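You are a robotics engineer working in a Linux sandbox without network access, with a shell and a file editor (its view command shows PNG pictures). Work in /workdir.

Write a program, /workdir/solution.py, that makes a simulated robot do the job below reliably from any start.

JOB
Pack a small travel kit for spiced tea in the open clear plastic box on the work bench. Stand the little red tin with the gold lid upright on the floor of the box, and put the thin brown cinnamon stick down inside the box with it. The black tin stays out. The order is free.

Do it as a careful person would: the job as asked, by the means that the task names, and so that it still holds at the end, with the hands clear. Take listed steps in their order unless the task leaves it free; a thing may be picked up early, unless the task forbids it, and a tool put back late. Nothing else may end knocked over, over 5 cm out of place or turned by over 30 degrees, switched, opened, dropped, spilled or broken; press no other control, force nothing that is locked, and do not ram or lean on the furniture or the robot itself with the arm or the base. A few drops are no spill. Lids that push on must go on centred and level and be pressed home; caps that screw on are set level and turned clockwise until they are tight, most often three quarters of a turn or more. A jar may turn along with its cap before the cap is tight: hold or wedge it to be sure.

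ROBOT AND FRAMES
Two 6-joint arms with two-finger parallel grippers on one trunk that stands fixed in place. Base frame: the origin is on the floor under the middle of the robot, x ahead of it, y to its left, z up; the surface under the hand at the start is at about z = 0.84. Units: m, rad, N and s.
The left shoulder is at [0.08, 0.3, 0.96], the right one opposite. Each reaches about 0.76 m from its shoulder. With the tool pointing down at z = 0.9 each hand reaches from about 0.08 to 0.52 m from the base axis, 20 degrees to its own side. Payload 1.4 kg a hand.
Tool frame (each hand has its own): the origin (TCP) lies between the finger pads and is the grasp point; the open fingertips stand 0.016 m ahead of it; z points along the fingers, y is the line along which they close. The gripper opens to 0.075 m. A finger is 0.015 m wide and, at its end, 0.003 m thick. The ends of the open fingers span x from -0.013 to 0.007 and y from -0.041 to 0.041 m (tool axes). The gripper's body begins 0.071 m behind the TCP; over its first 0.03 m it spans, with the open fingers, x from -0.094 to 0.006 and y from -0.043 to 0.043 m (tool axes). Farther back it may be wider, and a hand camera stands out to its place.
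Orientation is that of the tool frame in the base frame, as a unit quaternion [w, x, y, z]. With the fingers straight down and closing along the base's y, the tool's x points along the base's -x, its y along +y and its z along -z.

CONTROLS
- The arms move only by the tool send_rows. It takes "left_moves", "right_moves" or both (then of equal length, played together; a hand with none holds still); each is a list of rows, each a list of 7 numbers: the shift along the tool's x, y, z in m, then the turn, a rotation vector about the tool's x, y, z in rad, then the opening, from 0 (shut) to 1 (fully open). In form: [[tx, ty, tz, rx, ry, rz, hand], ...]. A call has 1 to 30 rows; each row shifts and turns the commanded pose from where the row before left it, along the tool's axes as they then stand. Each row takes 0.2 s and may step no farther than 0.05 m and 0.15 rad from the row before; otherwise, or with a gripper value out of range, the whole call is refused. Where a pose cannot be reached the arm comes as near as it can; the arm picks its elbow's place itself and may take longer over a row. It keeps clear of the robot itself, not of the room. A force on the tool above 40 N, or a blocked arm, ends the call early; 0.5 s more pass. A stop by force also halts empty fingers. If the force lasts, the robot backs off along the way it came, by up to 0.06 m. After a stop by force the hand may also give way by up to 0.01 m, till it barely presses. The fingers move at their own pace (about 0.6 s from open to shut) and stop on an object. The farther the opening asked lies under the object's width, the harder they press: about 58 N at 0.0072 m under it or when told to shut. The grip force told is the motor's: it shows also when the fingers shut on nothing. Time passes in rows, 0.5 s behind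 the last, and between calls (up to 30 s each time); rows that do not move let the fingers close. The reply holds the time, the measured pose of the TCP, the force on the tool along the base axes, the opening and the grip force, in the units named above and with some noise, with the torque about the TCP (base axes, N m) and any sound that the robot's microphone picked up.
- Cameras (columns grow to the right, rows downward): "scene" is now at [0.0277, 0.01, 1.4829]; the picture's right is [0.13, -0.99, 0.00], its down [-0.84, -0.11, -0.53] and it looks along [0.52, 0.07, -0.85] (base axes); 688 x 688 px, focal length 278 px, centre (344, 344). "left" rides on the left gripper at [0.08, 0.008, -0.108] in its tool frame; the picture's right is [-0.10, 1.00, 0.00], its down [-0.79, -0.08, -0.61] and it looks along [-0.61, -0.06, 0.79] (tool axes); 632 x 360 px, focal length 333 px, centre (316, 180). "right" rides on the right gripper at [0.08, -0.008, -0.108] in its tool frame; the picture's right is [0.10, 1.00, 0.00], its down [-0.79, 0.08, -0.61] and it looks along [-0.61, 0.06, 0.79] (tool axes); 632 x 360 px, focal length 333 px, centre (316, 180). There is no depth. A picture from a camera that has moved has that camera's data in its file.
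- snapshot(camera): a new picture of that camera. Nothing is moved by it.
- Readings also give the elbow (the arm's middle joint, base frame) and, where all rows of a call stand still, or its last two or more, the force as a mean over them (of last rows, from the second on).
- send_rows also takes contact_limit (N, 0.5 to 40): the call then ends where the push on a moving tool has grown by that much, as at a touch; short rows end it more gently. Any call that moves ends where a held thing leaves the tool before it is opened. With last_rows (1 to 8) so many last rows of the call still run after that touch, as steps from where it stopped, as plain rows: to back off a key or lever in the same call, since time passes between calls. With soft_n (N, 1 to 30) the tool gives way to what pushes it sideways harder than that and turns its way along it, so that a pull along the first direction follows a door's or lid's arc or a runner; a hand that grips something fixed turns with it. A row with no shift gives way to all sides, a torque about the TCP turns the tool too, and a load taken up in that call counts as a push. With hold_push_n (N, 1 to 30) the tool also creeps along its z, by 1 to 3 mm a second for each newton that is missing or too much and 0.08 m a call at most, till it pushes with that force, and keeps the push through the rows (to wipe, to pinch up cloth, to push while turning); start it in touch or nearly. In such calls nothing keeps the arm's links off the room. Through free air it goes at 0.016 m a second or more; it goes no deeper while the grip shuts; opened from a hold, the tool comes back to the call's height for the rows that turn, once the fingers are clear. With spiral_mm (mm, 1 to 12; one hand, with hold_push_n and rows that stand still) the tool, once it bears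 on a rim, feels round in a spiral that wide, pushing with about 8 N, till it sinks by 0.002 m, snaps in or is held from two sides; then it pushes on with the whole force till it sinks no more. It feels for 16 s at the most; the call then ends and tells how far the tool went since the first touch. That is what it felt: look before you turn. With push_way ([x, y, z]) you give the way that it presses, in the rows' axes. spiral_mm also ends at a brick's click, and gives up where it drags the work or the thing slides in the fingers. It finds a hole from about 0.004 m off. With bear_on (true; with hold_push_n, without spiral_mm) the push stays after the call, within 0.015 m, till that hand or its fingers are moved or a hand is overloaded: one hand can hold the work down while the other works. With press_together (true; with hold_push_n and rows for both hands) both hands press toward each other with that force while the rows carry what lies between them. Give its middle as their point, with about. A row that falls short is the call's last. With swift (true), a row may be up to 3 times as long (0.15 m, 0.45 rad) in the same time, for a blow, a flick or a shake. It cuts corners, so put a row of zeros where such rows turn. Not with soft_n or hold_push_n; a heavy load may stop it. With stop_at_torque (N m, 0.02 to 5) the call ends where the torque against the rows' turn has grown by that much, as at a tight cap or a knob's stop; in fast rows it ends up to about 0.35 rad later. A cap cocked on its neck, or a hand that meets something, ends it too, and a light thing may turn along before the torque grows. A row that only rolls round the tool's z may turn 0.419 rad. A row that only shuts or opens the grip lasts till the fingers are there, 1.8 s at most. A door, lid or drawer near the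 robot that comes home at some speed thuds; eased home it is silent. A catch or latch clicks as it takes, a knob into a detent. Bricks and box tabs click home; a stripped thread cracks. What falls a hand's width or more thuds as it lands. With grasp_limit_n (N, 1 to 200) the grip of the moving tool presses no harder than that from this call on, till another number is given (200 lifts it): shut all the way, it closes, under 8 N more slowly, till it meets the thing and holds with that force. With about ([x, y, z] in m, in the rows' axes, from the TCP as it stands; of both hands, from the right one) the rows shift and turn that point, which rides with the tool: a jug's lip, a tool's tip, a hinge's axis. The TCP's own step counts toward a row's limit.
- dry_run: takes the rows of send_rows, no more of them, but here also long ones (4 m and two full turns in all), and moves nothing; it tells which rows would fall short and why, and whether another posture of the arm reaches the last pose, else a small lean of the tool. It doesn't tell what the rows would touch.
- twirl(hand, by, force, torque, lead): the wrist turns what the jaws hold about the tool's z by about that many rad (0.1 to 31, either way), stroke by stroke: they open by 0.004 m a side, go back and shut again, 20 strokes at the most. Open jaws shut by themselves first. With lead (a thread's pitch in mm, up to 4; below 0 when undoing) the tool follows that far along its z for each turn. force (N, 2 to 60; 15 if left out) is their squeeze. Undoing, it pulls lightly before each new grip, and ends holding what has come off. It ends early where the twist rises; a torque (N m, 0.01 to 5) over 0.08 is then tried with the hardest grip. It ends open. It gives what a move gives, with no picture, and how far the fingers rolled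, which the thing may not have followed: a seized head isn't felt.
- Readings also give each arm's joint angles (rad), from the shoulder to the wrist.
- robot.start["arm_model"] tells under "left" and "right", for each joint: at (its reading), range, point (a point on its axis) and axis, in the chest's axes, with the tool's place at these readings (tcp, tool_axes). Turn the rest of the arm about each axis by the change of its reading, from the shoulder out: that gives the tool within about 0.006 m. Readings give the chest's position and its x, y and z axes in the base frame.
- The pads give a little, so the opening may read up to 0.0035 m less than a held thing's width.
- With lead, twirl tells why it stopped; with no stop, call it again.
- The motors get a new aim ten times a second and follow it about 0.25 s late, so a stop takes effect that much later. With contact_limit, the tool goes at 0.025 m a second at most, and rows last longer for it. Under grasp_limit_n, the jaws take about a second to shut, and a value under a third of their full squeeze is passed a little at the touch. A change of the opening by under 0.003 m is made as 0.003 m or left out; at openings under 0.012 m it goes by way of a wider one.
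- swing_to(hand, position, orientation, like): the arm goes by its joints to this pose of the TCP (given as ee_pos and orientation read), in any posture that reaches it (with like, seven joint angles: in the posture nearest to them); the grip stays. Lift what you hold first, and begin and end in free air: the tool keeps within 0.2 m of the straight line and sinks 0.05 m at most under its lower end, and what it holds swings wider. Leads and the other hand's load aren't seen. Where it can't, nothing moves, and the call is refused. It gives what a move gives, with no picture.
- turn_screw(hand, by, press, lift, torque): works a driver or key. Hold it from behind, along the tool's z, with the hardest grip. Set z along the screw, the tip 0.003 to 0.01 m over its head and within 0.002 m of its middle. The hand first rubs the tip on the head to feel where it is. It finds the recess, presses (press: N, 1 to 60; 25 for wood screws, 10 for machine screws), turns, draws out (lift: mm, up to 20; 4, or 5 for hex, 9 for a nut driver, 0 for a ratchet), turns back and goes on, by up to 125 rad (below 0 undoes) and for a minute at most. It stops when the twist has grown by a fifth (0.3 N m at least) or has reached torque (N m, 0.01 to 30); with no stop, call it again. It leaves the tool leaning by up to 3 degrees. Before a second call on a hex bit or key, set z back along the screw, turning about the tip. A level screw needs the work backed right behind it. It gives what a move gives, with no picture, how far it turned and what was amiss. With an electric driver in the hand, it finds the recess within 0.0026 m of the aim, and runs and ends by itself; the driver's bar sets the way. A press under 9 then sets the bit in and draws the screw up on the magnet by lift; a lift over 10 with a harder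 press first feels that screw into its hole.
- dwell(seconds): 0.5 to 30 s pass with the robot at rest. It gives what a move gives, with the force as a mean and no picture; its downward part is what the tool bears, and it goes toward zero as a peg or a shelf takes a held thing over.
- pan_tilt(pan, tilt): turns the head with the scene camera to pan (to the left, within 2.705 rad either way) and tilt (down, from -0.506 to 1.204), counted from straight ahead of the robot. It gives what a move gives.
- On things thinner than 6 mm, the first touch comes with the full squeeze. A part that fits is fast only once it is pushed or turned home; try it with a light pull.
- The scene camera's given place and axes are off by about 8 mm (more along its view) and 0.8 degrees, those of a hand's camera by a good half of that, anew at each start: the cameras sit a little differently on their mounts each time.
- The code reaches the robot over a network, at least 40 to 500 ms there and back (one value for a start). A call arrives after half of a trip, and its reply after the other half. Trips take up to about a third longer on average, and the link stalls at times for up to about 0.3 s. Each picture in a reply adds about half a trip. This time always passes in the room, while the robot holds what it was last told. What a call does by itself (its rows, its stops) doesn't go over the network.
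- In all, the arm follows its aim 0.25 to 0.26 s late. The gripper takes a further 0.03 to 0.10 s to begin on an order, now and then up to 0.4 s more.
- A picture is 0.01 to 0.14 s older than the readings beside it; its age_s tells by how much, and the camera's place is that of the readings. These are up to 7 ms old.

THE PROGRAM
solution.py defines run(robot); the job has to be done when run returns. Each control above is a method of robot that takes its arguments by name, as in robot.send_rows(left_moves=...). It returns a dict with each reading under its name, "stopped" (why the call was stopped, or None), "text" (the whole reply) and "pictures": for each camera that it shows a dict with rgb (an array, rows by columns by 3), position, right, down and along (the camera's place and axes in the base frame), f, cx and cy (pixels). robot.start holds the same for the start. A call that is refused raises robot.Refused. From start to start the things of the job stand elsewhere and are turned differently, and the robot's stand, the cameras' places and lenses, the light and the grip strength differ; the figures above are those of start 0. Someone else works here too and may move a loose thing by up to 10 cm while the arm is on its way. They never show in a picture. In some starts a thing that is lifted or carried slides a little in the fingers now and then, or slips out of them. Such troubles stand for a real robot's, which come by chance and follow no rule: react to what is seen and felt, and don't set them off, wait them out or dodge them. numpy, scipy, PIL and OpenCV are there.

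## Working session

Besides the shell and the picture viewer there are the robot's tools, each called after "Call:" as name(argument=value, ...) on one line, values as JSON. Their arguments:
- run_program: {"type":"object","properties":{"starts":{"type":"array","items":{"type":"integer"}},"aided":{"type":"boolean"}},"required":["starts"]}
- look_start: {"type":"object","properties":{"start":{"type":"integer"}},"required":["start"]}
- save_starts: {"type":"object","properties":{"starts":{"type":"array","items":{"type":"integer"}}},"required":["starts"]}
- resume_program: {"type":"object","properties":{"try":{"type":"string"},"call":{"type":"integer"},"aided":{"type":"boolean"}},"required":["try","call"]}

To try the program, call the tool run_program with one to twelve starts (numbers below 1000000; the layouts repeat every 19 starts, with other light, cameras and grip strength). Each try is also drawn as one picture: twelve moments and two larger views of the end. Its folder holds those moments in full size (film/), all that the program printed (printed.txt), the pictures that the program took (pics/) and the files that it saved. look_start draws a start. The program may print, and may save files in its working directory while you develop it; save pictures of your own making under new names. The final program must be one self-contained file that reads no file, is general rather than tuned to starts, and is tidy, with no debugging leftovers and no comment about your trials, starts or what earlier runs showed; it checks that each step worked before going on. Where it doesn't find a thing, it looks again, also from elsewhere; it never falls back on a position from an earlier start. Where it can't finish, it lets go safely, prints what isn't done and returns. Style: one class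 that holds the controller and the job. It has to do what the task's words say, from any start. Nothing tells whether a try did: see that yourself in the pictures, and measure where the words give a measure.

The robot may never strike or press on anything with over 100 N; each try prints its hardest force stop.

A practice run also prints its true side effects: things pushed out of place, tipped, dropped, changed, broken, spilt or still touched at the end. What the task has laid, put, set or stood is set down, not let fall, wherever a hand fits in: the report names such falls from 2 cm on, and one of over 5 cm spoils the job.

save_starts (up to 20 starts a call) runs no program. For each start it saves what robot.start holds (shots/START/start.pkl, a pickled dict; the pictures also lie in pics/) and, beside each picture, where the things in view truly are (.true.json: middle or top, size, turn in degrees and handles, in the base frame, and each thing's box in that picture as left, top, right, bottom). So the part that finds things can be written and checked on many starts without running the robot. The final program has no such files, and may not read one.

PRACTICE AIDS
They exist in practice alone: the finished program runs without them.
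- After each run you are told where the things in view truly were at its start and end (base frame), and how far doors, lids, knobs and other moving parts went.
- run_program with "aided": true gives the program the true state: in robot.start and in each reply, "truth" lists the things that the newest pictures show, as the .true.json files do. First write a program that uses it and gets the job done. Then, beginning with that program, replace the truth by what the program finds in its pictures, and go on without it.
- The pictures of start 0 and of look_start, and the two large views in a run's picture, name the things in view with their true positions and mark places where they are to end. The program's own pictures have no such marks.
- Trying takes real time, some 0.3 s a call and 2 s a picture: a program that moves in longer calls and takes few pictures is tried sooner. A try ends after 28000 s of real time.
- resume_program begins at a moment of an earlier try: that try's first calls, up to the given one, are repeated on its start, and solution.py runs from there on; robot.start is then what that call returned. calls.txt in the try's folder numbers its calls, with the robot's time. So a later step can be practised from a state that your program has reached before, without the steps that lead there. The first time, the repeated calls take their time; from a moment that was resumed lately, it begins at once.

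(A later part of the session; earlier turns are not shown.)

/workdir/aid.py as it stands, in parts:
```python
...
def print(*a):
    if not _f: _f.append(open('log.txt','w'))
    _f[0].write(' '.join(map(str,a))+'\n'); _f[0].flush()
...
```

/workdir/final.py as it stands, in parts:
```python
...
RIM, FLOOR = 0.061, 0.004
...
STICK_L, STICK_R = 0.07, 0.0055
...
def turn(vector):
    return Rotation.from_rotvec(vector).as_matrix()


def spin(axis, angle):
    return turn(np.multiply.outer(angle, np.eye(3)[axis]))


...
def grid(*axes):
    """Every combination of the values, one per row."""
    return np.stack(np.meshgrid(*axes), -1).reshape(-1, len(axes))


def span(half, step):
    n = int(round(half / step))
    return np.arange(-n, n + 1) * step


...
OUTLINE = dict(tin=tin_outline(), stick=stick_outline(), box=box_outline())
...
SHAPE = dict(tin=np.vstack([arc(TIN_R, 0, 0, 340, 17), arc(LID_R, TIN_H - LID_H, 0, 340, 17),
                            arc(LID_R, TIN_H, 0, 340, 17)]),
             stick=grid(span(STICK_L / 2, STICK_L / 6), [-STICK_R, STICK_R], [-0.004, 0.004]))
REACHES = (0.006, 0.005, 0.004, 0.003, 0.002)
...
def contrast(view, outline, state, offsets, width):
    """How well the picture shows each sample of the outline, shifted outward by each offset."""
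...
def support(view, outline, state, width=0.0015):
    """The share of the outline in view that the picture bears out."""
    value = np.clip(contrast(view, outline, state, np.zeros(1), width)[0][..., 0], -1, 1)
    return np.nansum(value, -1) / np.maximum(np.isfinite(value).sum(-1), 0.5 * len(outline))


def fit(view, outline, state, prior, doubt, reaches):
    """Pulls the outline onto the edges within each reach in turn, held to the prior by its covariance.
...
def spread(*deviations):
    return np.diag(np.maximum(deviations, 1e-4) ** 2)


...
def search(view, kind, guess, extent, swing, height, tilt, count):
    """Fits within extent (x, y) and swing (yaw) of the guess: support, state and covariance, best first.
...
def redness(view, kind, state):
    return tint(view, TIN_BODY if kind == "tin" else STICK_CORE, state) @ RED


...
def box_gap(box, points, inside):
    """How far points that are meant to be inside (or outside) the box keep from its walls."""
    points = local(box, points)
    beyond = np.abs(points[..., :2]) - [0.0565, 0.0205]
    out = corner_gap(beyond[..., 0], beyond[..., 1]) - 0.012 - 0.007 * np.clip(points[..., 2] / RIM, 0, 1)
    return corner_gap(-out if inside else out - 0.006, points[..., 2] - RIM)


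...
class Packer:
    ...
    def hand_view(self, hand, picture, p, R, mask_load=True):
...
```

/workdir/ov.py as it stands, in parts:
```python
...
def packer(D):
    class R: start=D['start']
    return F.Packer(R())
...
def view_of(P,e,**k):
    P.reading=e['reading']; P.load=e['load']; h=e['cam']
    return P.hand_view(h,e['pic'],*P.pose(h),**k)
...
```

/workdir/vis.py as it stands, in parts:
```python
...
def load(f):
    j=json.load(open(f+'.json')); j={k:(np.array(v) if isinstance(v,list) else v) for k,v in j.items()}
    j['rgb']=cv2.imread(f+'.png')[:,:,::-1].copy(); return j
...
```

Call:
run_program(starts=[100,101,102,103,104,105,106,107,108,109,110,111], aided=true)

```text
start 100: the program ran to its end; ended at 150 s after 104 calls; force stops 0; side effects: none; picture: runs/014_start100/film.png
truly, at the start (base frame, m): rooibos tea caddy middle [0.481, -0.15, 0.861], turned 90.0 degrees; food box top [0.5, 0.014, 0.844], turned -168.0 degrees; cinnamon stick middle [0.385, 0.123, 0.846], turned -157.0 degrees; food box middle [0.5, 0.014, 0.87], turned -168.0 degrees; lid middle [0.481, -0.26, 0.88], turned 90.0 degrees; black tea caddy middle [0.481, -0.26, 0.861], turned 90.0 degrees; lid middle [0.481, -0.15, 0.88], turned 90.0 degrees; sauce dish middle [0.66, 0.5, 0.854], turned 90.0 degrees; garlic clove middle [0.66, -0.515, 0.847], turned 90.0 degrees; granite mortar middle [0.73, -0.4, 0.878], turned -90.0 degrees; coffee bean jar middle [0.73, 0.4, 0.89], turned -90.0 degrees; pestle middle [0.75, -0.285, 0.912], turned 90.0 degrees; soda flask middle [0.75, 0.315, 0.93], turned -90.0 degrees; coffee mill crank middle [0.58, 0.598, 0.996], turned to -0.0 degrees (shut 0.0, open 360.0); garlic clove middle [0.7, -0.511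, 0.847], turned 120.0 degrees; vacuum canister lid middle [0.746, -0.1, 0.934], turned to -0.0 degrees (shut 0.0, open 100.0)
truly, at the end (base frame, m): rooibos tea caddy middle [0.476, 0.006, 0.865], turned 166.0 degrees; cinnamon stick middle [0.536, 0.022, 0.85], turned -112.0 degrees; food box middle [0.504, 0.017, 0.87], turned -169.0 degrees; lid middle [0.481, -0.26, 0.88], turned 90.0 degrees; coffee mill crank middle [0.58, 0.598, 0.996], turned to -0.0 degrees (shut 0.0, open 360.0); black tea caddy middle [0.481, -0.26, 0.861], turned 90.0 degrees
truly, parts that move: coffee mill crank turns from 0 (shut) to 360 (open) degrees: -0 at the start, -0 to -0 on the way, -0 at the end; vacuum canister lid turns from 0 (shut) to 100 (open) degrees: -0 at the start, -0 to -0 on the way, -0 at the end; vacuum canister pump slides from 0 (shut) to 40 (open) mm: -0 at the start, -0 to -0 on the way, -0 at the end; soda sealing head turns from 0 (shut) to 80 (open) degrees: 0.2 at the start, 0.2 to 0.2 on the way, 0.2 at the end; air release button slides from 0 (shut) to 3 (open) mm: -0 at the start, -0 to -0 on the way, -0 at the end
Done: the red tin and the cinnamon stick are in the box.

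start 101: the program ran to its end; ended at 166 s after 115 calls; force stops 0; side effects: none; picture: runs/014_start101/film.png
truly, at the start (base frame, m): rooibos tea caddy middle [0.54, 0.036, 0.861], turned 90.0 degrees; food box top [0.423, 0.142, 0.844], turned 69.0 degrees; cinnamon stick middle [0.405, 0.324, 0.846], turned 174.0 degrees; food box middle [0.423, 0.142, 0.87], turned 69.0 degrees; lid middle [0.54, -0.074, 0.88], turned 90.0 degrees; black tea caddy middle [0.54, -0.074, 0.861], turned 90.0 degrees; lid middle [0.54, 0.036, 0.88], turned 90.0 degrees; sauce dish middle [0.66, 0.5, 0.854], turned 90.0 degrees; garlic clove middle [0.66, -0.515, 0.847], turned 90.0 degrees; granite mortar middle [0.73, -0.4, 0.878], turned -90.0 degrees; coffee bean jar middle [0.73, 0.4, 0.89], turned -90.0 degrees; pestle middle [0.75, -0.285, 0.912], turned 90.0 degrees; soda flask middle [0.75, 0.315, 0.93], turned -90.0 degrees; coffee mill crank middle [0.58, 0.598, 0.996], turned to -0.0 degrees (shut 0.0, open 360.0); vacuum canister lid middle [0.746, -0.1, 0.934], turned to -0.0 degrees (shut 0.0, open 100.0); vacuum canister middle [0.75, -0.1, 0.883], turned -90.0 degrees
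truly, at the end (base frame, m): rooibos tea caddy middle [0.417, 0.109, 0.865], turned 84.0 degrees; food box top [0.423, 0.142, 0.844], turned 69.0 degrees; cinnamon stick middle [0.429, 0.169, 0.85], turned -30.0 degrees; food box middle [0.423, 0.142, 0.87], turned 69.0 degrees; coffee mill crank middle [0.58, 0.598, 0.996], turned to -0.0 degrees (shut 0.0, open 360.0)
truly, parts that move: coffee mill crank turns from 0 (shut) to 360 (open) degrees: -0 at the start, -0 to -0 on the way, -0 at the end; vacuum canister lid turns from 0 (shut) to 100 (open) degrees: -0 at the start, -0 to -0 on the way, -0 at the end; vacuum canister pump slides from 0 (shut) to 40 (open) mm: -0 at the start, -0 to -0 on the way, -0 at the end; soda sealing head turns from 0 (shut) to 80 (open) degrees: 0.2 at the start, 0.2 to 0.2 on the way, 0.2 at the end; air release button slides from 0 (shut) to 3 (open) mm: -0 at the start, -0 to -0 on the way, -0 at the end
Done: the red tin and the cinnamon stick are in the box.

start 102: the program ran to its end; ended at 161 s after 116 calls; force stops 0; side effects: none; picture: runs/014_start102/film.png
truly, at the start (base frame, m): rooibos tea caddy middle [0.54, -0.111, 0.861], turned 90.0 degrees; food box top [0.437, 0.028, 0.844], turned 22.0 degrees; cinnamon stick middle [0.6, 0.159, 0.846], turned -147.0 degrees; food box middle [0.437, 0.028, 0.87], turned 22.0 degrees; lid middle [0.54, -0.221, 0.88], turned 90.0 degrees; black tea caddy middle [0.54, -0.221, 0.861], turned 90.0 degrees; lid middle [0.54, -0.111, 0.88], turned 90.0 degrees; sauce dish middle [0.66, 0.45, 0.854], turned 90.0 degrees; coffee mill crank middle [0.58, 0.548, 0.996], turned to -0.0 degrees (shut 0.0, open 360.0); coffee bean jar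 middle [0.73, 0.35, 0.89], turned -90.0 degrees; soda flask middle [0.75, 0.265, 0.93], turned -90.0 degrees; pestle middle [0.75, -0.335, 0.912], turned 90.0 degrees; granite mortar middle [0.73, -0.45, 0.878], turned -90.0 degrees; garlic clove middle [0.66, -0.565, 0.847], turned 90.0 degrees; vacuum canister lid middle [0.746, -0.15, 0.934], turned to -0.0 degrees (shut 0.0, open 100.0); vacuum canister middle [0.75, -0.15, 0.883], turned -90.0 degrees
truly, at the end (base frame, m): rooibos tea caddy middle [0.413, 0.02, 0.865], turned 180.0 degrees; cinnamon stick middle [0.471, 0.036, 0.85], turned -105.0 degrees; food box middle [0.44, 0.027, 0.87], turned 20.0 degrees; coffee mill crank middle [0.58, 0.548, 0.996], turned to -0.0 degrees (shut 0.0, open 360.0)
truly, parts that move: coffee mill crank turns from 0 (shut) to 360 (open) degrees: -0 at the start, -0 to -0 on the way, -0 at the end; vacuum canister lid turns from 0 (shut) to 100 (open) degrees: -0 at the start, -0 to -0 on the way, -0 at the end; vacuum canister pump slides from 0 (shut) to 40 (open) mm: -0 at the start, -0 to -0 on the way, -0 at the end; soda sealing head turns from 0 (shut) to 80 (open) degrees: 0.2 at the start, 0.2 to 0.2 on the way, 0.2 at the end; air release button slides from 0 (shut) to 3 (open) mm: -0 at the start, -0 to -0 on the way, -0 at the end
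Done: the red tin and the cinnamon stick are in the box.

start 103: the program ran to its end; ended at 154 s after 109 calls; force stops 0; side effects: none; picture: runs/014_start103/film.png
truly, at the start (base frame, m): rooibos tea caddy middle [0.54, -0.22, 0.861], turned 90.0 degrees; food box top [0.514, -0.023, 0.844], turned 145.0 degrees; cinnamon stick middle [0.432, 0.168, 0.846], turned 90.0 degrees; food box middle [0.514, -0.023, 0.87], turned 145.0 degrees; black tea caddy middle [0.54, -0.33, 0.861], turned 90.0 degrees; lid middle [0.54, -0.22, 0.88], turned 90.0 degrees; sauce dish middle [0.66, 0.5, 0.854], turned 90.0 degrees; garlic clove middle [0.66, -0.515, 0.847], turned 90.0 degrees; coffee bean jar middle [0.73, 0.4, 0.89], turned -90.0 degrees; granite mortar middle [0.73, -0.4, 0.878], turned -90.0 degrees; soda flask middle [0.75, 0.315, 0.93], turned -90.0 degrees; pestle middle [0.75, -0.285, 0.912], turned 90.0 degrees; coffee mill crank middle [0.58, 0.598, 0.996], turned to -0.0 degrees (shut 0.0, open 360.0); garlic clove middle [0.7, -0.511, 0.847], turned 120.0 degrees; vacuum canister lid middle [0.746, -0.1, 0.934], turned to -0.0 degrees (shut 0.0, open 100.0); vacuum canister middle [0.75, -0.1, 0.883], turned -90.0 degrees
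truly, at the end (base frame, m): rooibos tea caddy middle [0.541, -0.042, 0.865], turned 132.0 degrees; food box top [0.514, -0.023, 0.844], turned 145.0 degrees; cinnamon stick middle [0.486, -0.009, 0.85], turned 37.0 degrees; food box middle [0.514, -0.023, 0.87], turned 145.0 degrees; coffee mill crank middle [0.58, 0.598, 0.996], turned to -0.0 degrees (shut 0.0, open 360.0); lid middle [0.54, -0.33, 0.88], turned 90.0 degrees; black tea caddy middle [0.54, -0.33, 0.861], turned 90.0 degrees
truly, parts that move: coffee mill crank turns from 0 (shut) to 360 (open) degrees: -0 at the start, -0 to -0 on the way, -0 at the end; vacuum canister lid turns from 0 (shut) to 100 (open) degrees: -0 at the start, -0 to -0 on the way, -0 at the end; vacuum canister pump slides from 0 (shut) to 40 (open) mm: -0 at the start, -0 to -0 on the way, -0 at the end; air release button slides from 0 (shut) to 3 (open) mm: -0 at the start, -0 to -0 on the way, -0 at the end; soda sealing head turns from 0 (shut) to 80 (open) degrees: 0.2 at the start, 0.2 to 0.2 on the way, 0.2 at the end
Done: the red tin and the cinnamon stick are in the box.

start 104: the program ran to its end; ended at 164 s after 113 calls; force stops 0; side effects: none; picture: runs/014_start104/film.png
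truly, at the start (base frame, m): rooibos tea caddy middle [0.54, -0.008, 0.861], turned 90.0 degrees; cinnamon stick middle [0.454, 0.372, 0.846], turned -110.0 degrees; food box middle [0.495, 0.159, 0.87], turned -63.0 degrees; lid middle [0.54, -0.118, 0.88], turned 90.0 degrees; black tea caddy middle [0.54, -0.118, 0.861], turned 90.0 degrees; lid middle [0.54, -0.008, 0.88], turned 90.0 degrees; sauce dish middle [0.66, 0.5, 0.854], turned 90.0 degrees; coffee bean jar middle [0.73, 0.4, 0.89], turned -90.0 degrees; granite mortar middle [0.73, -0.4, 0.878], turned -90.0 degrees; pestle middle [0.75, -0.285, 0.912], turned 90.0 degrees; soda flask middle [0.75, 0.315, 0.93], turned -90.0 degrees; coffee mill crank middle [0.58, 0.598, 0.996], turned to -0.0 degrees (shut 0.0, open 360.0); air release button middle [0.75, -0.14, 0.944], slid to -0.0 (shut 0.0, open 0.003); vacuum canister lid middle [0.746, -0.1, 0.934], turned to -0.0 degrees (shut 0.0, open 100.0); vacuum canister middle [0.75, -0.1, 0.883], turned -90.0 degrees; vacuum canister pump middle [0.75, -0.1, 1.008], slid to -0.0 (shut 0.0, open 0.04)
truly, at the end (base frame, m): rooibos tea caddy middle [0.515, 0.133, 0.865], turned 139.0 degrees; food box top [0.495, 0.159, 0.844], turned -63.0 degrees; cinnamon stick middle [0.474, 0.183, 0.85], turned -171.0 degrees; food box middle [0.495, 0.159, 0.87], turned -63.0 degrees; coffee mill crank middle [0.58, 0.598, 0.996], turned to -0.0 degrees (shut 0.0, open 360.0)
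truly, parts that move: coffee mill crank turns from 0 (shut) to 360 (open) degrees: -0 at the start, -0 to -0 on the way, -0 at the end; air release button slides from 0 (shut) to 3 (open) mm: -0 at the start, -0 to -0 on the way, -0 at the end; vacuum canister lid turns from 0 (shut) to 100 (open) degrees: -0 at the start, -0 to -0 on the way, -0 at the end; vacuum canister pump slides from 0 (shut) to 40 (open) mm: -0 at the start, -0 to -0 on the way, -0 at the end; soda sealing head turns from 0 (shut) to 80 (open) degrees: 0.2 at the start, 0.2 to 0.2 on the way, 0.2 at the end
Done: the red tin and the cinnamon stick are in the box.

start 105: the program ran to its end; ended at 156 s after 117 calls; force stops 0; side effects: none; picture: runs/014_start105/film.png
truly, at the start (base frame, m): rooibos tea caddy middle [0.54, 0.087, 0.861], turned 90.0 degrees; food box top [0.479, 0.281, 0.844], turned -55.0 degrees; food box middle [0.479, 0.281, 0.87], turned -55.0 degrees; lid middle [0.54, -0.023, 0.88], turned 90.0 degrees; black tea caddy middle [0.54, -0.023, 0.861], turned 90.0 degrees; lid middle [0.54, 0.087, 0.88], turned 90.0 degrees; granite mortar middle [0.73, -0.35, 0.878], turned -90.0 degrees; pestle middle [0.75, -0.235, 0.912], turned 90.0 degrees; air release button middle [0.75, -0.09, 0.944], slid to -0.0 (shut 0.0, open 0.003); vacuum canister lid middle [0.746, -0.05, 0.934], turned to -0.0 degrees (shut 0.0, open 100.0); vacuum canister middle [0.75, -0.05, 0.883], turned -90.0 degrees; sauce dish middle [0.66, 0.55, 0.854], turned 90.0 degrees; vacuum canister pump middle [0.75, -0.05, 1.008], slid to -0.0 (shut 0.0, open 0.04); soda flask middle [0.75, 0.365, 0.93], turned -90.0 degrees; coffee bean jar middle [0.73, 0.45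, 0.89], turned -90.0 degrees
truly, at the end (base frame, m): rooibos tea caddy middle [0.497, 0.257, 0.865], turned 132.0 degrees; food box top [0.479, 0.28, 0.844], turned -55.0 degrees; cinnamon stick middle [0.453, 0.3, 0.85], turned -162.0 degrees; food box middle [0.479, 0.28, 0.87], turned -55.0 degrees; coffee mill crank middle [0.58, 0.648, 0.996], turned to -0.0 degrees (shut 0.0, open 360.0); lid middle [0.497, 0.257, 0.884], turned 132.0 degrees
truly, parts that move: air release button slides from 0 (shut) to 3 (open) mm: -0 at the start, -0 to -0 on the way, -0 at the end; vacuum canister lid turns from 0 (shut) to 100 (open) degrees: -0 at the start, -0 to -0 on the way, -0 at the end; vacuum canister pump slides from 0 (shut) to 40 (open) mm: -0 at the start, -0 to -0 on the way, -0 at the end; coffee mill crank turns from 0 (shut) to 360 (open) degrees: -0 at the start, -0 to -0 on the way, -0 at the end; soda sealing head turns from 0 (shut) to 80 (open) degrees: 0.2 at the start, 0.2 to 0.2 on the way, 0.2 at the end
Done: the red tin and the cinnamon stick are in the box.

start 106: the program ran to its end; ended at 151 s after 105 calls; force stops 0; side effects: none; picture: runs/014_start106/film.png
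truly, at the start (base frame, m): rooibos tea caddy middle [0.49, -0.192, 0.861], turned 90.0 degrees; food box top [0.448, 0.025, 0.844], turned -4.0 degrees; cinnamon stick middle [0.394, 0.143, 0.846], turned -142.0 degrees; food box middle [0.448, 0.025, 0.87], turned -4.0 degrees; lid middle [0.49, -0.302, 0.88], turned 90.0 degrees; black tea caddy middle [0.49, -0.302, 0.861], turned 90.0 degrees; lid middle [0.49, -0.192, 0.88], turned 90.0 degrees; sauce dish middle [0.61, 0.5, 0.854], turned 90.0 degrees; granite mortar middle [0.68, -0.4, 0.878], turned -90.0 degrees; coffee bean jar middle [0.68, 0.4, 0.89], turned -90.0 degrees; garlic clove middle [0.61, -0.515, 0.847], turned 90.0 degrees; pestle middle [0.7, -0.285, 0.912], turned 90.0 degrees; soda flask middle [0.7, 0.315, 0.93], turned -90.0 degrees; garlic clove middle [0.65, -0.511, 0.847], turned 120.0 degrees; coffee mill crank middle [0.53, 0.598, 0.996], turned to -0.0 degrees (shut 0.0, open 360.0); garlic clove middle [0.69, -0.507, 0.847], turned 150.0 degrees
truly, at the end (base frame, m): rooibos tea caddy middle [0.481, 0.023, 0.865], turned 145.0 degrees; food box top [0.448, 0.024, 0.844], turned -3.0 degrees; cinnamon stick middle [0.418, 0.022, 0.85], turned -112.0 degrees; food box middle [0.448, 0.024, 0.87], turned -3.0 degrees; coffee mill crank middle [0.53, 0.598, 0.996], turned to -0.0 degrees (shut 0.0, open 360.0); lid middle [0.49, -0.302, 0.88], turned 90.0 degrees; black tea caddy middle [0.49, -0.302, 0.861], turned 90.0 degrees; sauce dish middle [0.61, 0.5, 0.854], turned 90.0 degrees; garlic clove middle [0.61, -0.515, 0.847], turned 90.0 degrees
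truly, parts that move: coffee mill crank turns from 0 (shut) to 360 (open) degrees: -0 at the start, -0 to -0 on the way, -0 at the end; vacuum canister lid turns from 0 (shut) to 100 (open) degrees: -0 at the start, -0 to -0 on the way, -0 at the end; vacuum canister pump slides from 0 (shut) to 40 (open) mm: -0 at the start, -0 to -0 on the way, -0 at the end; air release button slides from 0 (shut) to 3 (open) mm: -0 at the start, -0 to -0 on the way, -0 at the end; soda sealing head turns from 0 (shut) to 80 (open) degrees: 0.2 at the start, 0.2 to 0.2 on the way, 0.2 at the end
Done: the red tin and the cinnamon stick are in the box.

start 107: the program ran to its end; ended at 175 s after 116 calls; force stops 0; side effects: none; picture: runs/014_start107/film.png
truly, at the start (base frame, m): rooibos tea caddy middle [0.54, -0.255, 0.861], turned 90.0 degrees; food box top [0.485, -0.092, 0.844], turned -21.0 degrees; cinnamon stick middle [0.535, 0.022, 0.846], turned -105.0 degrees; food box middle [0.485, -0.092, 0.87], turned -21.0 degrees; lid middle [0.54, -0.255, 0.88], turned 90.0 degrees; black tea caddy middle [0.54, -0.365, 0.861], turned 90.0 degrees; granite mortar middle [0.73, -0.35, 0.878], turned -90.0 degrees; pestle middle [0.75, -0.235, 0.912], turned 90.0 degrees; soda flask middle [0.75, 0.365, 0.93], turned -90.0 degrees; sauce dish middle [0.66, 0.55, 0.854], turned 90.0 degrees; coffee bean jar middle [0.73, 0.45, 0.89], turned -90.0 degrees; soda siphon stand middle [0.768, 0.23, 0.995], turned -90.0 degrees; vacuum canister lid middle [0.746, -0.05, 0.934], turned to -0.0 degrees (shut 0.0, open 100.0); vacuum canister middle [0.75, -0.05, 0.883], turned -90.0 degrees; vacuum canister pump middle [0.75, -0.05, 1.008], slid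 to -0.0 (shut 0.0, open 0.04)
truly, at the end (base frame, m): rooibos tea caddy middle [0.516, -0.102, 0.865], turned 148.0 degrees; food box top [0.485, -0.092, 0.844], turned -21.0 degrees; cinnamon stick middle [0.459, -0.088, 0.85], turned -129.0 degrees; food box middle [0.485, -0.092, 0.87], turned -21.0 degrees; lid middle [0.54, -0.365, 0.88], turned 90.0 degrees; black tea caddy middle [0.54, -0.365, 0.861], turned 90.0 degrees; coffee mill crank middle [0.58, 0.648, 0.996], turned to -0.0 degrees (shut 0.0, open 360.0)
truly, parts that move: vacuum canister lid turns from 0 (shut) to 100 (open) degrees: -0 at the start, -0 to -0 on the way, -0 at the end; vacuum canister pump slides from 0 (shut) to 40 (open) mm: -0 at the start, -0 to -0 on the way, -0 at the end; soda sealing head turns from 0 (shut) to 80 (open) degrees: 0.2 at the start, 0.2 to 0.2 on the way, 0.2 at the end; coffee mill crank turns from 0 (shut) to 360 (open) degrees: -0 at the start, -0 to -0 on the way, -0 at the end; air release button slides from 0 (shut) to 3 (open) mm: -0 at the start, -0 to -0 on the way, -0 at the end
Done: the red tin and the cinnamon stick are in the box.

start 108: the program ran to its end; ended at 167 s after 112 calls; force stops 0; side effects: none; picture: runs/014_start108/film.png
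truly, at the start (base frame, m): rooibos tea caddy middle [0.54, 0.096, 0.861], turned 90.0 degrees; food box top [0.548, 0.279, 0.844], turned -142.0 degrees; cinnamon stick middle [0.468, 0.481, 0.846], turned -79.0 degrees; food box middle [0.548, 0.279, 0.87], turned -142.0 degrees; lid middle [0.54, 0.096, 0.88], turned 90.0 degrees; lid middle [0.54, -0.014, 0.88], turned 90.0 degrees; black tea caddy middle [0.54, -0.014, 0.861], turned 90.0 degrees; granite mortar middle [0.73, -0.35, 0.878], turned -90.0 degrees; pestle middle [0.75, -0.235, 0.912], turned 90.0 degrees; soda flask middle [0.75, 0.365, 0.93], turned -90.0 degrees; sauce dish middle [0.66, 0.55, 0.854], turned 90.0 degrees; coffee mill crank middle [0.58, 0.648, 0.996], turned to -0.0 degrees (shut 0.0, open 360.0); soda siphon stand middle [0.768, 0.23, 0.995], turned -90.0 degrees; vacuum canister lid middle [0.746, -0.05, 0.934], turned to -0.0 degrees (shut 0.0, open 100.0); vacuum canister middle [0.75, -0.05, 0.883], turned -90.0 degrees; vacuum canister pump middle [0.75, -0.05, 1.008], slid to -0.0 (shut 0.0, open 0.04)
truly, at the end (base frame, m): rooibos tea caddy middle [0.575, 0.294, 0.865], turned 62.0 degrees; food box top [0.548, 0.279, 0.844], turned -142.0 degrees; cinnamon stick middle [0.521, 0.263, 0.85], turned -33.0 degrees; food box middle [0.548, 0.279, 0.87], turned -142.0 degrees; coffee mill crank middle [0.58, 0.648, 0.996], turned to -0.0 degrees (shut 0.0, open 360.0)
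truly, parts that move: coffee mill crank turns from 0 (shut) to 360 (open) degrees: -0 at the start, -0 to -0 on the way, -0 at the end; vacuum canister lid turns from 0 (shut) to 100 (open) degrees: -0 at the start, -0 to -0 on the way, -0 at the end; vacuum canister pump slides from 0 (shut) to 40 (open) mm: -0 at the start, -0 to -0 on the way, -0 at the end; soda sealing head turns from 0 (shut) to 80 (open) degrees: 0.2 at the start, 0.2 to 0.2 on the way, 0.2 at the end; air release button slides from 0 (shut) to 3 (open) mm: -0 at the start, -0 to -0 on the way, -0 at the end
Done: the red tin and the cinnamon stick are in the box.

start 109: the program ran to its end; ended at 196 s after 105 calls; force stops 0; side effects: none; picture: runs/014_start109/film.png
truly, at the start (base frame, m): rooibos tea caddy middle [0.499, -0.15, 0.861], turned 90.0 degrees; food box top [0.461, 0.046, 0.844], turned 178.0 degrees; cinnamon stick middle [0.403, 0.172, 0.846], turned -20.0 degrees; food box middle [0.461, 0.046, 0.87], turned 178.0 degrees; lid middle [0.499, -0.26, 0.88], turned 90.0 degrees; black tea caddy middle [0.499, -0.26, 0.861], turned 90.0 degrees; lid middle [0.499, -0.15, 0.88], turned 90.0 degrees; sauce dish middle [0.66, 0.5, 0.854], turned 90.0 degrees; coffee bean jar middle [0.73, 0.4, 0.89], turned -90.0 degrees; granite mortar middle [0.73, -0.4, 0.878], turned -90.0 degrees; soda flask middle [0.75, 0.315, 0.93], turned -90.0 degrees; pestle middle [0.75, -0.285, 0.912], turned 90.0 degrees; coffee mill crank middle [0.58, 0.598, 0.996], turned to -0.0 degrees (shut 0.0, open 360.0); vacuum canister lid middle [0.746, -0.1, 0.934], turned to -0.0 degrees (shut 0.0, open 100.0); vacuum canister middle [0.75, -0.1, 0.883], turned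 -90.0 degrees; vacuum canister pump middle [0.75, -0.1, 1.008], slid to -0.0 (shut 0.0, open 0.04)
truly, at the end (base frame, m): rooibos tea caddy middle [0.5, 0.051, 0.865], turned 140.0 degrees; food box top [0.465, 0.047, 0.844], turned 176.0 degrees; cinnamon stick middle [0.436, 0.044, 0.85], turned 69.0 degrees; food box middle [0.465, 0.047, 0.87], turned 176.0 degrees; coffee mill crank middle [0.58, 0.598, 0.996], turned to -0.0 degrees (shut 0.0, open 360.0); lid middle [0.499, -0.26, 0.88], turned 90.0 degrees; black tea caddy middle [0.499, -0.26, 0.861], turned 90.0 degrees
truly, parts that move: coffee mill crank turns from 0 (shut) to 360 (open) degrees: -0 at the start, -0 to -0 on the way, -0 at the end; vacuum canister lid turns from 0 (shut) to 100 (open) degrees: -0 at the start, -0 to -0 on the way, -0 at the end; vacuum canister pump slides from 0 (shut) to 40 (open) mm: -0 at the start, -0 to -0 on the way, -0 at the end; air release button slides from 0 (shut) to 3 (open) mm: -0 at the start, -0 to -0 on the way, -0 at the end; soda sealing head turns from 0 (shut) to 80 (open) degrees: 0.2 at the start, 0.2 to 0.2 on the way, 0.2 at the end
Done: the red tin and the cinnamon stick are in the box.

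start 110: the program ran to its end; ended at 178 s after 100 calls; force stops 0; side effects: none; picture: runs/014_start110/film.png
truly, at the start (base frame, m): rooibos tea caddy middle [0.49, -0.319, 0.861], turned 90.0 degrees; food box top [0.519, -0.215, 0.844], turned -6.0 degrees; cinnamon stick middle [0.517, -0.082, 0.846], turned 71.0 degrees; food box middle [0.519, -0.215, 0.87], turned -6.0 degrees; sauce dish middle [0.61, 0.5, 0.854], turned 90.0 degrees; coffee bean jar middle [0.68, 0.4, 0.89], turned -90.0 degrees; soda flask middle [0.7, 0.315, 0.93], turned -90.0 degrees; lid middle [0.49, -0.429, 0.88], turned 90.0 degrees; black tea caddy middle [0.49, -0.429, 0.861], turned 90.0 degrees; coffee mill crank middle [0.53, 0.598, 0.996], turned to -0.0 degrees (shut 0.0, open 360.0); lid middle [0.49, -0.319, 0.88], turned 90.0 degrees; soda siphon stand middle [0.718, 0.18, 0.995], turned -90.0 degrees; soda sealing head middle [0.696, 0.18, 1.179], turned to 0.2 degrees (shut 0.0, open 80.0)
truly, at the end (base frame, m): rooibos tea caddy middle [0.55, -0.214, 0.865], turned 105.0 degrees; food box top [0.519, -0.216, 0.844], turned -5.0 degrees; cinnamon stick middle [0.489, -0.217, 0.85], turned 67.0 degrees; food box middle [0.519, -0.216, 0.87], turned -5.0 degrees; lid middle [0.49, -0.429, 0.88], turned 90.0 degrees; black tea caddy middle [0.49, -0.429, 0.861], turned 90.0 degrees; coffee mill crank middle [0.53, 0.598, 0.996], turned to -0.0 degrees (shut 0.0, open 360.0); garlic clove middle [0.61, -0.515, 0.847], turned 90.0 degrees
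truly, parts that move: coffee mill crank turns from 0 (shut) to 360 (open) degrees: -0 at the start, -0 to -0 on the way, -0 at the end; soda sealing head turns from 0 (shut) to 80 (open) degrees: 0.2 at the start, 0.2 to 0.2 on the way, 0.2 at the end; vacuum canister lid turns from 0 (shut) to 100 (open) degrees: -0 at the start, -0 to -0 on the way, -0 at the end; vacuum canister pump slides from 0 (shut) to 40 (open) mm: -0 at the start, -0 to -0 on the way, -0 at the end; nutcracker ram slides from -2 (shut) to 38 (open) mm: 0 at the start, 0 to 0 on the way, 0 at the end; air release button slides from 0 (shut) to 3 (open) mm: -0 at the start, -0 to -0 on the way, -0 at the end
Done: the red tin and the cinnamon stick are in the box.

start 111: the program ran to its end; ended at 177 s after 116 calls; force stops 0; side effects: none; picture: runs/014_start111/film.png
truly, at the start (base frame, m): rooibos tea caddy middle [0.384, -0.15, 0.861], turned 90.0 degrees; food box top [0.45, 0.101, 0.844], turned -146.0 degrees; cinnamon stick middle [0.39, 0.258, 0.846], turned 4.0 degrees; food box middle [0.45, 0.101, 0.87], turned -146.0 degrees; lid middle [0.384, -0.26, 0.88], turned 90.0 degrees; black tea caddy middle [0.384, -0.26, 0.861], turned 90.0 degrees; lid middle [0.384, -0.15, 0.88], turned 90.0 degrees; sauce dish middle [0.61, 0.5, 0.854], turned 90.0 degrees; soda flask middle [0.7, 0.315, 0.93], turned -90.0 degrees; coffee mill crank middle [0.53, 0.598, 0.996], turned to -0.0 degrees (shut 0.0, open 360.0); soda siphon stand middle [0.718, 0.18, 0.995], turned -90.0 degrees; granite mortar middle [0.68, -0.4, 0.878], turned -90.0 degrees; pestle middle [0.7, -0.285, 0.912], turned 90.0 degrees; soda sealing head middle [0.696, 0.18, 1.179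], turned to 0.2 degrees (shut 0.0, open 80.0); vacuum canister lid middle [0.696, -0.1, 0.934], turned to -0.0 degrees (shut 0.0, open 100.0); vacuum canister middle [0.7, -0.1, 0.883], turned -90.0 degrees
truly, at the end (base frame, m): rooibos tea caddy middle [0.483, 0.114, 0.865], turned 101.0 degrees; food box top [0.449, 0.102, 0.844], turned -147.0 degrees; cinnamon stick middle [0.426, 0.083, 0.85], turned -38.0 degrees; food box middle [0.449, 0.102, 0.87], turned -147.0 degrees; coffee mill crank middle [0.53, 0.598, 0.996], turned to -0.0 degrees (shut 0.0, open 360.0); lid middle [0.384, -0.26, 0.88], turned 90.0 degrees; black tea caddy middle [0.384, -0.26, 0.861], turned 90.0 degrees; sauce dish middle [0.61, 0.5, 0.854], turned 90.0 degrees
truly, parts that move: coffee mill crank turns from 0 (shut) to 360 (open) degrees: -0 at the start, -0 to -0 on the way, -0 at the end; soda sealing head turns from 0 (shut) to 80 (open) degrees: 0.2 at the start, 0.2 to 0.2 on the way, 0.2 at the end; vacuum canister lid turns from 0 (shut) to 100 (open) degrees: -0 at the start, -0 to -0 on the way, -0 at the end; vacuum canister pump slides from 0 (shut) to 40 (open) mm: -0 at the start, -0 to -0 on the way, -0 at the end; air release button slides from 0 (shut) to 3 (open) mm: -0 at the start, -0 to -0 on the way, -0 at the end
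Done: the red tin and the cinnamon stick are in the box.
```

```bash
cd /workdir && cp final.py final_v2.py && cat > st.py <<'EOF'
import sys,glob,re,numpy as np,collections
np.set_printoptions(precision=2,suppress=True,linewidth=200)
S=collections.defaultdict(list)
for pat in sys.argv[1:]:
  for f in sorted(glob.glob(pat+'/log.txt')):
    prev=None; n=f[5:-8]
    for l in open(f):
        m=re.search(r'load tilt (\S+) off .* w (\S+) true (?:\[(.*?)\]|None)(?: est \[(.*?)\] tilt (\S+))?',l)
        if m:
            w=float(m[2]); k='tin' if w>.03 else 'stick'; S['w '+k].append((w*1e3,n))
            if m[4]:
                est=np.array(m[4].split(),float)
                if prev is not None and prev[0]==k:
                    S['dest '+k].append((np.linalg.norm(est-prev[1]),n))
                S['tilt '+k].append((float(m[5]),n)); prev=(k,est)
        m=re.search(r'( +)#\d+ search (\S+) red (\S+) (\w+)',l)
        if m:
            S[f'search {m[4]} depth{len(m[1])//2}'].append((float(m[2]),n))
            if m[4]=='tin' and len(m[1])//2==2: S['red'].append((float(m[3]),n))
        m=re.search(r'touch (\S+) xy \[(.*?)\]',l)
        if m: S['touch'].append((float(m[1]),n)); S['touch xy'].append((np.linalg.norm(np.array(m[2].split(),float)),n))
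        m=re.search(r'TRUTH (\w+) moved \[(.*?)\]',l)
        if m: S['moved '+m[1]].append((np.linalg.norm(np.array(m[2].split(),float)),n))
        if 'Setback' in l or 'miss' in l or 'Not done' in l: print(n,l.strip())
for k,v in sorted(S.items()):
    v.sort(); print(f'{k:20s} n={len(v):3d}',np.percentile([x for x,_ in v],[0,5,50,95,100]),v[0][1],v[-1][1])
EOF
python st.py 'runs/01[34]*'
```

```text
014_start101 37.4   settle miss [ 0.3 -0.2 -3. ]
dest stick           n= 44 [0.   0.   0.24 0.77 8.7 ] 013_start13 013_start15
dest tin             n= 44 [0.   0.1  0.49 1.15 1.45] 013_start7 013_start12
moved box            n=  2 [4.   4.01 4.06 4.12 4.12] 013_start0 014_start100
moved stick          n= 10 [ 4.12  4.52  5.39 10.12 12.17] 013_start14 014_start101
moved tin            n=  1 [4.24 4.24 4.24 4.24 4.24] 013_start0 013_start0
red                  n= 71 [-0.17 -0.11  0.6   0.7   0.73] 014_start108 013_start0
search box depth2    n= 44 [0.65 0.65 0.77 0.88 0.89] 014_start108 014_start106
search box depth3    n= 49 [0.66 0.68 0.77 0.85 0.86] 013_start8 014_start107
search stick depth2  n= 49 [0.48 0.59 0.96 1.   1.  ] 013_start11 014_start111
search tin depth2    n= 71 [0.53 0.62 0.9  0.98 1.  ] 013_start12 013_start15
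tilt stick           n= 66 [ 0.    0.    1.    4.75 10.  ] 013_start0 014_start107
tilt tin             n= 66 [ 0.    0.    1.    6.75 10.  ] 013_start0 014_start103
touch                n= 66 [-6.6  -4.17 -0.85  2.4   4.5 ] 013_start15 013_start7
touch xy             n= 66 [0.14 0.3  0.86 4.69 5.5 ] 013_start11 014_start111
w stick              n= 66 [ 9.5  9.5  9.8  9.9 10.1] 013_start9 014_start105
w tin                n= 66 [49.6  49.6  49.85 50.2  50.3 ] 013_start10 014_start101
```

```bash
cd /workdir && cat > t27.py <<'EOF'
import sys,glob,pickle
from final import *
import ov
from multiprocessing import Pool
def seen(view,o,s):
    v=contrast(view,o,s,np.zeros(1),0.0015)[0]; v=v[np.isfinite(v)].clip(-1,1); return round(float(v.mean()),2),round(len(v)/len(o),2)
def one(f):
    D=pickle.load(open(f,'rb')); L=D['log']; P=ov.packer(D); out=[]
    for i,e in enumerate(L):
        n=f'{f[5:-8]}:{i}'
        if 'track' in e['tag'] and e['fits']:
            e['load']=e.get('held',e['load']); k,s=e['fits'][0]; out.append(('track '+k,seen(ov.view_of(P,e),OUTLINE[k],s),n))
        if e.get('held'):
            h=e['held']; R=h['R'].T; P.reading=e['reading']; P.load=None
            out.append(('held '+h['kind'],(round(float(support(P.hand_view(e['cam'],e['pic'],-R@h['at'],R),OUTLINE[h['kind']],np.zeros(7))),2),),n))
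        if 'inspect' in e['tag'] or e['tag'].endswith('place/sight_box'):
            e['load']=e.get('held',e['load']); view=ov.view_of(P,e); box=e['fits'][0][1]
            for kind in ('tin','stick'):
                there=kind in e['packed']
                guess = box + np.r_[0, 0, FLOOR + STICK_R * (kind == "stick"), np.zeros(4)]; best=(0,0)
                for score, state, _ in search(view, kind, guess, (0.055, 0.055), np.pi / 2, 0.002, 0.005, 12):
                    if box_gap(box, SHAPE[kind] @ spin(2, state[3]).T + state[:3], True).min() > -0.008: best=(round(score,2),round(float(redness(view,kind,state)),2)); break
                out.append((f"{'inspect' if 'inspect' in e['tag'] else 'sight'} {kind} {there}",best,n))
    return out
R=sum(Pool(2).map(one,sorted(sum((glob.glob(p+'/log.pkl') for p in sys.argv[1:]),[]))),[])
for k in sorted({r[0] for r in R}):
    v=sorted((r[1],r[2]) for r in R if r[0]==k); print(k,len(v),'low',v[:4],'med',v[len(v)//2][0],'high',[x[0] for x in v[-4:]])
EOF
OMP_NUM_THREADS=1 python t27.py 'runs/01[34]*' | sed "s/_start/_/g; s/'//g"
```

```text
held stick 66 low [((0.36,), 013_13:14), ((0.48,), 014_108:15), ((0.52,), 013_9:14), ((0.52,), 014_103:14)] med (0.86,) high [(0.93,), (0.93,), (0.93,), (0.93,)]
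held tin 66 low [((0.8,), 014_104:4), ((0.81,), 013_7:5), ((0.85,), 013_9:4), ((0.87,), 014_101:5)] med (0.92,) high [(0.97,), (0.97,), (0.97,), (0.97,)]
inspect stick False 22 low [((0.34, 0.14), 014_105:7), ((0.35, 0.04), 014_110:7), ((0.37, 0.06), 013_9:7), ((0.39, -0.05), 014_102:7)] med (0.48, -0.01) high [(0.57, 0.57), (0.65, 0.17), (0.76, 0.23), (0.76, 0.25)]
inspect stick True 27 low [((0.41, -0.09), 013_14:15), ((0.48, -0.08), 013_11:15), ((0.57, 0.17), 013_11:16), ((0.57, 0.28), 014_106:15)] med (0.79, 0.07) high [(0.93, 0.23), (0.96, 0.29), (0.97, 0.31), (1.0, 0.3)]
inspect tin True 49 low [((0.53, -0.1), 013_12:7), ((0.58, -0.01), 014_100:7), ((0.59, -0.01), 014_103:7), ((0.62, -0.02), 014_106:7)] med (0.89, 0.56) high [(0.98, 0.44), (0.98, 0.62), (0.98, 0.66), (1.0, 0.6)]
sight stick False 44 low [((0, 0), 013_14:13), ((0.12, -0.13), 013_0:5), ((0.14, -0.03), 014_111:5), ((0.15, -0.06), 014_110:5)] med (0.31, -0.01) high [(0.5, 0.16), (0.5, 0.68), (0.51, 0.75), (0.52, 0.7)]
sight tin False 22 low [((0, 0), 013_11:5), ((0, 0), 013_14:5), ((0, 0), 013_15:5), ((0, 0), 013_7:5)] med (0.06, -0.09) high [(0.11, -0.06), (0.12, -0.08), (0.14, -0.02), (0.19, -0.12)]
sight tin True 22 low [((0.68, 0.1), 014_102:13), ((0.7, -0.06), 014_100:13), ((0.75, -0.03), 013_7:13), ((0.75, 0.05), 013_15:13)] med (0.95, 0.66) high [(0.98, 0.73), (0.98, 0.74), (0.98, 0.77), (0.99, 0.73)]
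track box 44 low [((0.44, 0.59), 013_14:6), ((0.52, 0.51), 014_102:6), ((0.56, 0.42), 013_7:6), ((0.57, 0.49), 014_109:6)] med (0.82, 0.5) high [(0.92, 0.35), (0.92, 0.49), (0.93, 0.51), (0.99, 0.49)]
track stick 44 low [((0.94, 1.0), 013_15:11), ((0.97, 1.0), 013_15:10), ((0.98, 1.0), 014_105:11), ((0.98, 1.0), 014_110:10)] med (1.0, 1.0) high [(1.0, 1.0), (1.0, 1.0), (1.0, 1.0), (1.0, 1.0)]
track tin 44 low [((0.8, 1.0), 013_9:3), ((0.8, 1.0), 014_104:3), ((0.83, 1.0), 013_7:2), ((0.84, 1.0), 013_0:2)] med (0.88, 1.0) high [(0.91, 1.0), (0.91, 1.0), (0.91, 1.0), (0.92, 1.0)]
```

```bash
cd /workdir && cat > t28.py <<'EOF'
import sys,glob,pickle
from final import *
import ov
from multiprocessing import Pool
np.set_printoptions(precision=2,suppress=True,linewidth=200)
def one(f):
    D=pickle.load(open(f,'rb')); L=D['log']; P=ov.packer(D); out=[]; rng=np.random.default_rng(len(L)+sum(map(ord,f)))
    for i,e in enumerate(L):
        if not e.get('held'): continue
        if e['tag']=='pick': h0=e['held']; continue
        kind=h0['kind']; o=OUTLINE[kind]; P.reading=e['reading']; P.load=None
        for mode in ('none','slide'):
            d=np.zeros(3); a=0
            if mode=='slide':
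                d=np.array([rng.uniform(-3,3),0,rng.uniform(3,10)])/1e3 if kind=='tin' else np.array([rng.choice([-1,1])*rng.uniform(4,10),0,rng.uniform(0,2)])/1e3
                a=rng.normal()*0.06
            pv=-h0['at']; Q=turn([0,a,0]); h=dict(R=Q@h0['R'],at=Q@(h0['at']+h0['R']@d))
            R=h['R'].T; p=-R@h['at']; view=P.hand_view(e['cam'],e['pic'],p,R)
            doubt = spread(0.001, 0.001, 0.002, 0.02 * (kind == "stick"), 0.02, 0.02, 0)
            s0=fit(view,o,np.zeros(7),np.zeros(7),doubt,REACHES[2:])[0]
            sl=grid(span(0.012, 0.003), 0, span(0.012, 0.003), 0, 0, span(0.21, 0.07), 0)
            sc=support(view,o,sl,0.002)-float(sys.argv[2])*(np.linalg.norm(sl[:,:3],axis=1)+0.05*np.abs(sl[:,5]))
            s1=sl[sc.argmax()]; s1=fit(view,o,s1,s1,doubt,REACHES[2:])[0]
            def err(s):
                back=R.T@turn(s[4:]).T; Rn=back@spin(2,s[3]); at=back@(s[:3]-p)
                return np.linalg.norm(SHAPE[kind]@Rn.T+at-(SHAPE[kind]@h0['R'].T+h0['at']),axis=1).max()*1e3
            out.append((kind,mode,support(view,o,s0),support(view,o,s1),err(np.zeros(7)),err(s0),err(s1)))
    return out
R=sum(Pool(2).map(one,sorted(glob.glob(sys.argv[1]+'/log.pkl'))),[])
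for kind in ('tin','stick'):
  for mode in ('none','slide'):
    A=np.array([r[2:] for r in R if r[:2]==(kind,mode)]); q=lambda x:np.percentile(x,[50,90,100])
    print(kind,mode,'keep',q(A[:,2]),'refine',q(A[:,3]),'slide',q(A[:,4]))
    for gain in (0.1,0.2,0.3):
        e=np.where((A[:,1]>A[:,0]+gain)&(A[:,1]>.75),A[:,4],np.where(A[:,0]>.75,A[:,3],A[:,2])); print('    gain',gain,q(e))
EOF
OMP_NUM_THREADS=1 python t28.py 'runs/01[34]*' 10
```

```text
tin none keep [0. 0. 0.] refine [0.73 1.43 1.88] slide [0.73 1.61 3.  ]
    gain 0.1 [0.73 1.43 1.88]
    gain 0.2 [0.73 1.43 1.88]
    gain 0.3 [0.73 1.43 1.88]
tin slide keep [ 8.16 11.76 14.77] refine [ 4.31 10.79 14.77] slide [1.23 2.82 8.06]
    gain 0.1 [1.26 2.82 8.06]
    gain 0.2 [ 1.26  2.82 11.97]
    gain 0.3 [ 1.29  3.8  13.91]
stick none keep [0. 0. 0.] refine [0.5  0.67 1.28] slide [ 1.16 11.79 14.58]
    gain 0.1 [ 0.4   0.66 12.59]
    gain 0.2 [0.4  0.64 1.16]
    gain 0.3 [0.4  0.64 1.16]
stick slide keep [ 7.31  9.66 14.01] refine [ 7.21  9.99 12.92] slide [ 7.86 17.39 24.23]
    gain 0.1 [ 7.17 15.2  24.23]
    gain 0.2 [ 6.84 14.27 24.23]
    gain 0.3 [ 6.84 12.36 24.23]
```

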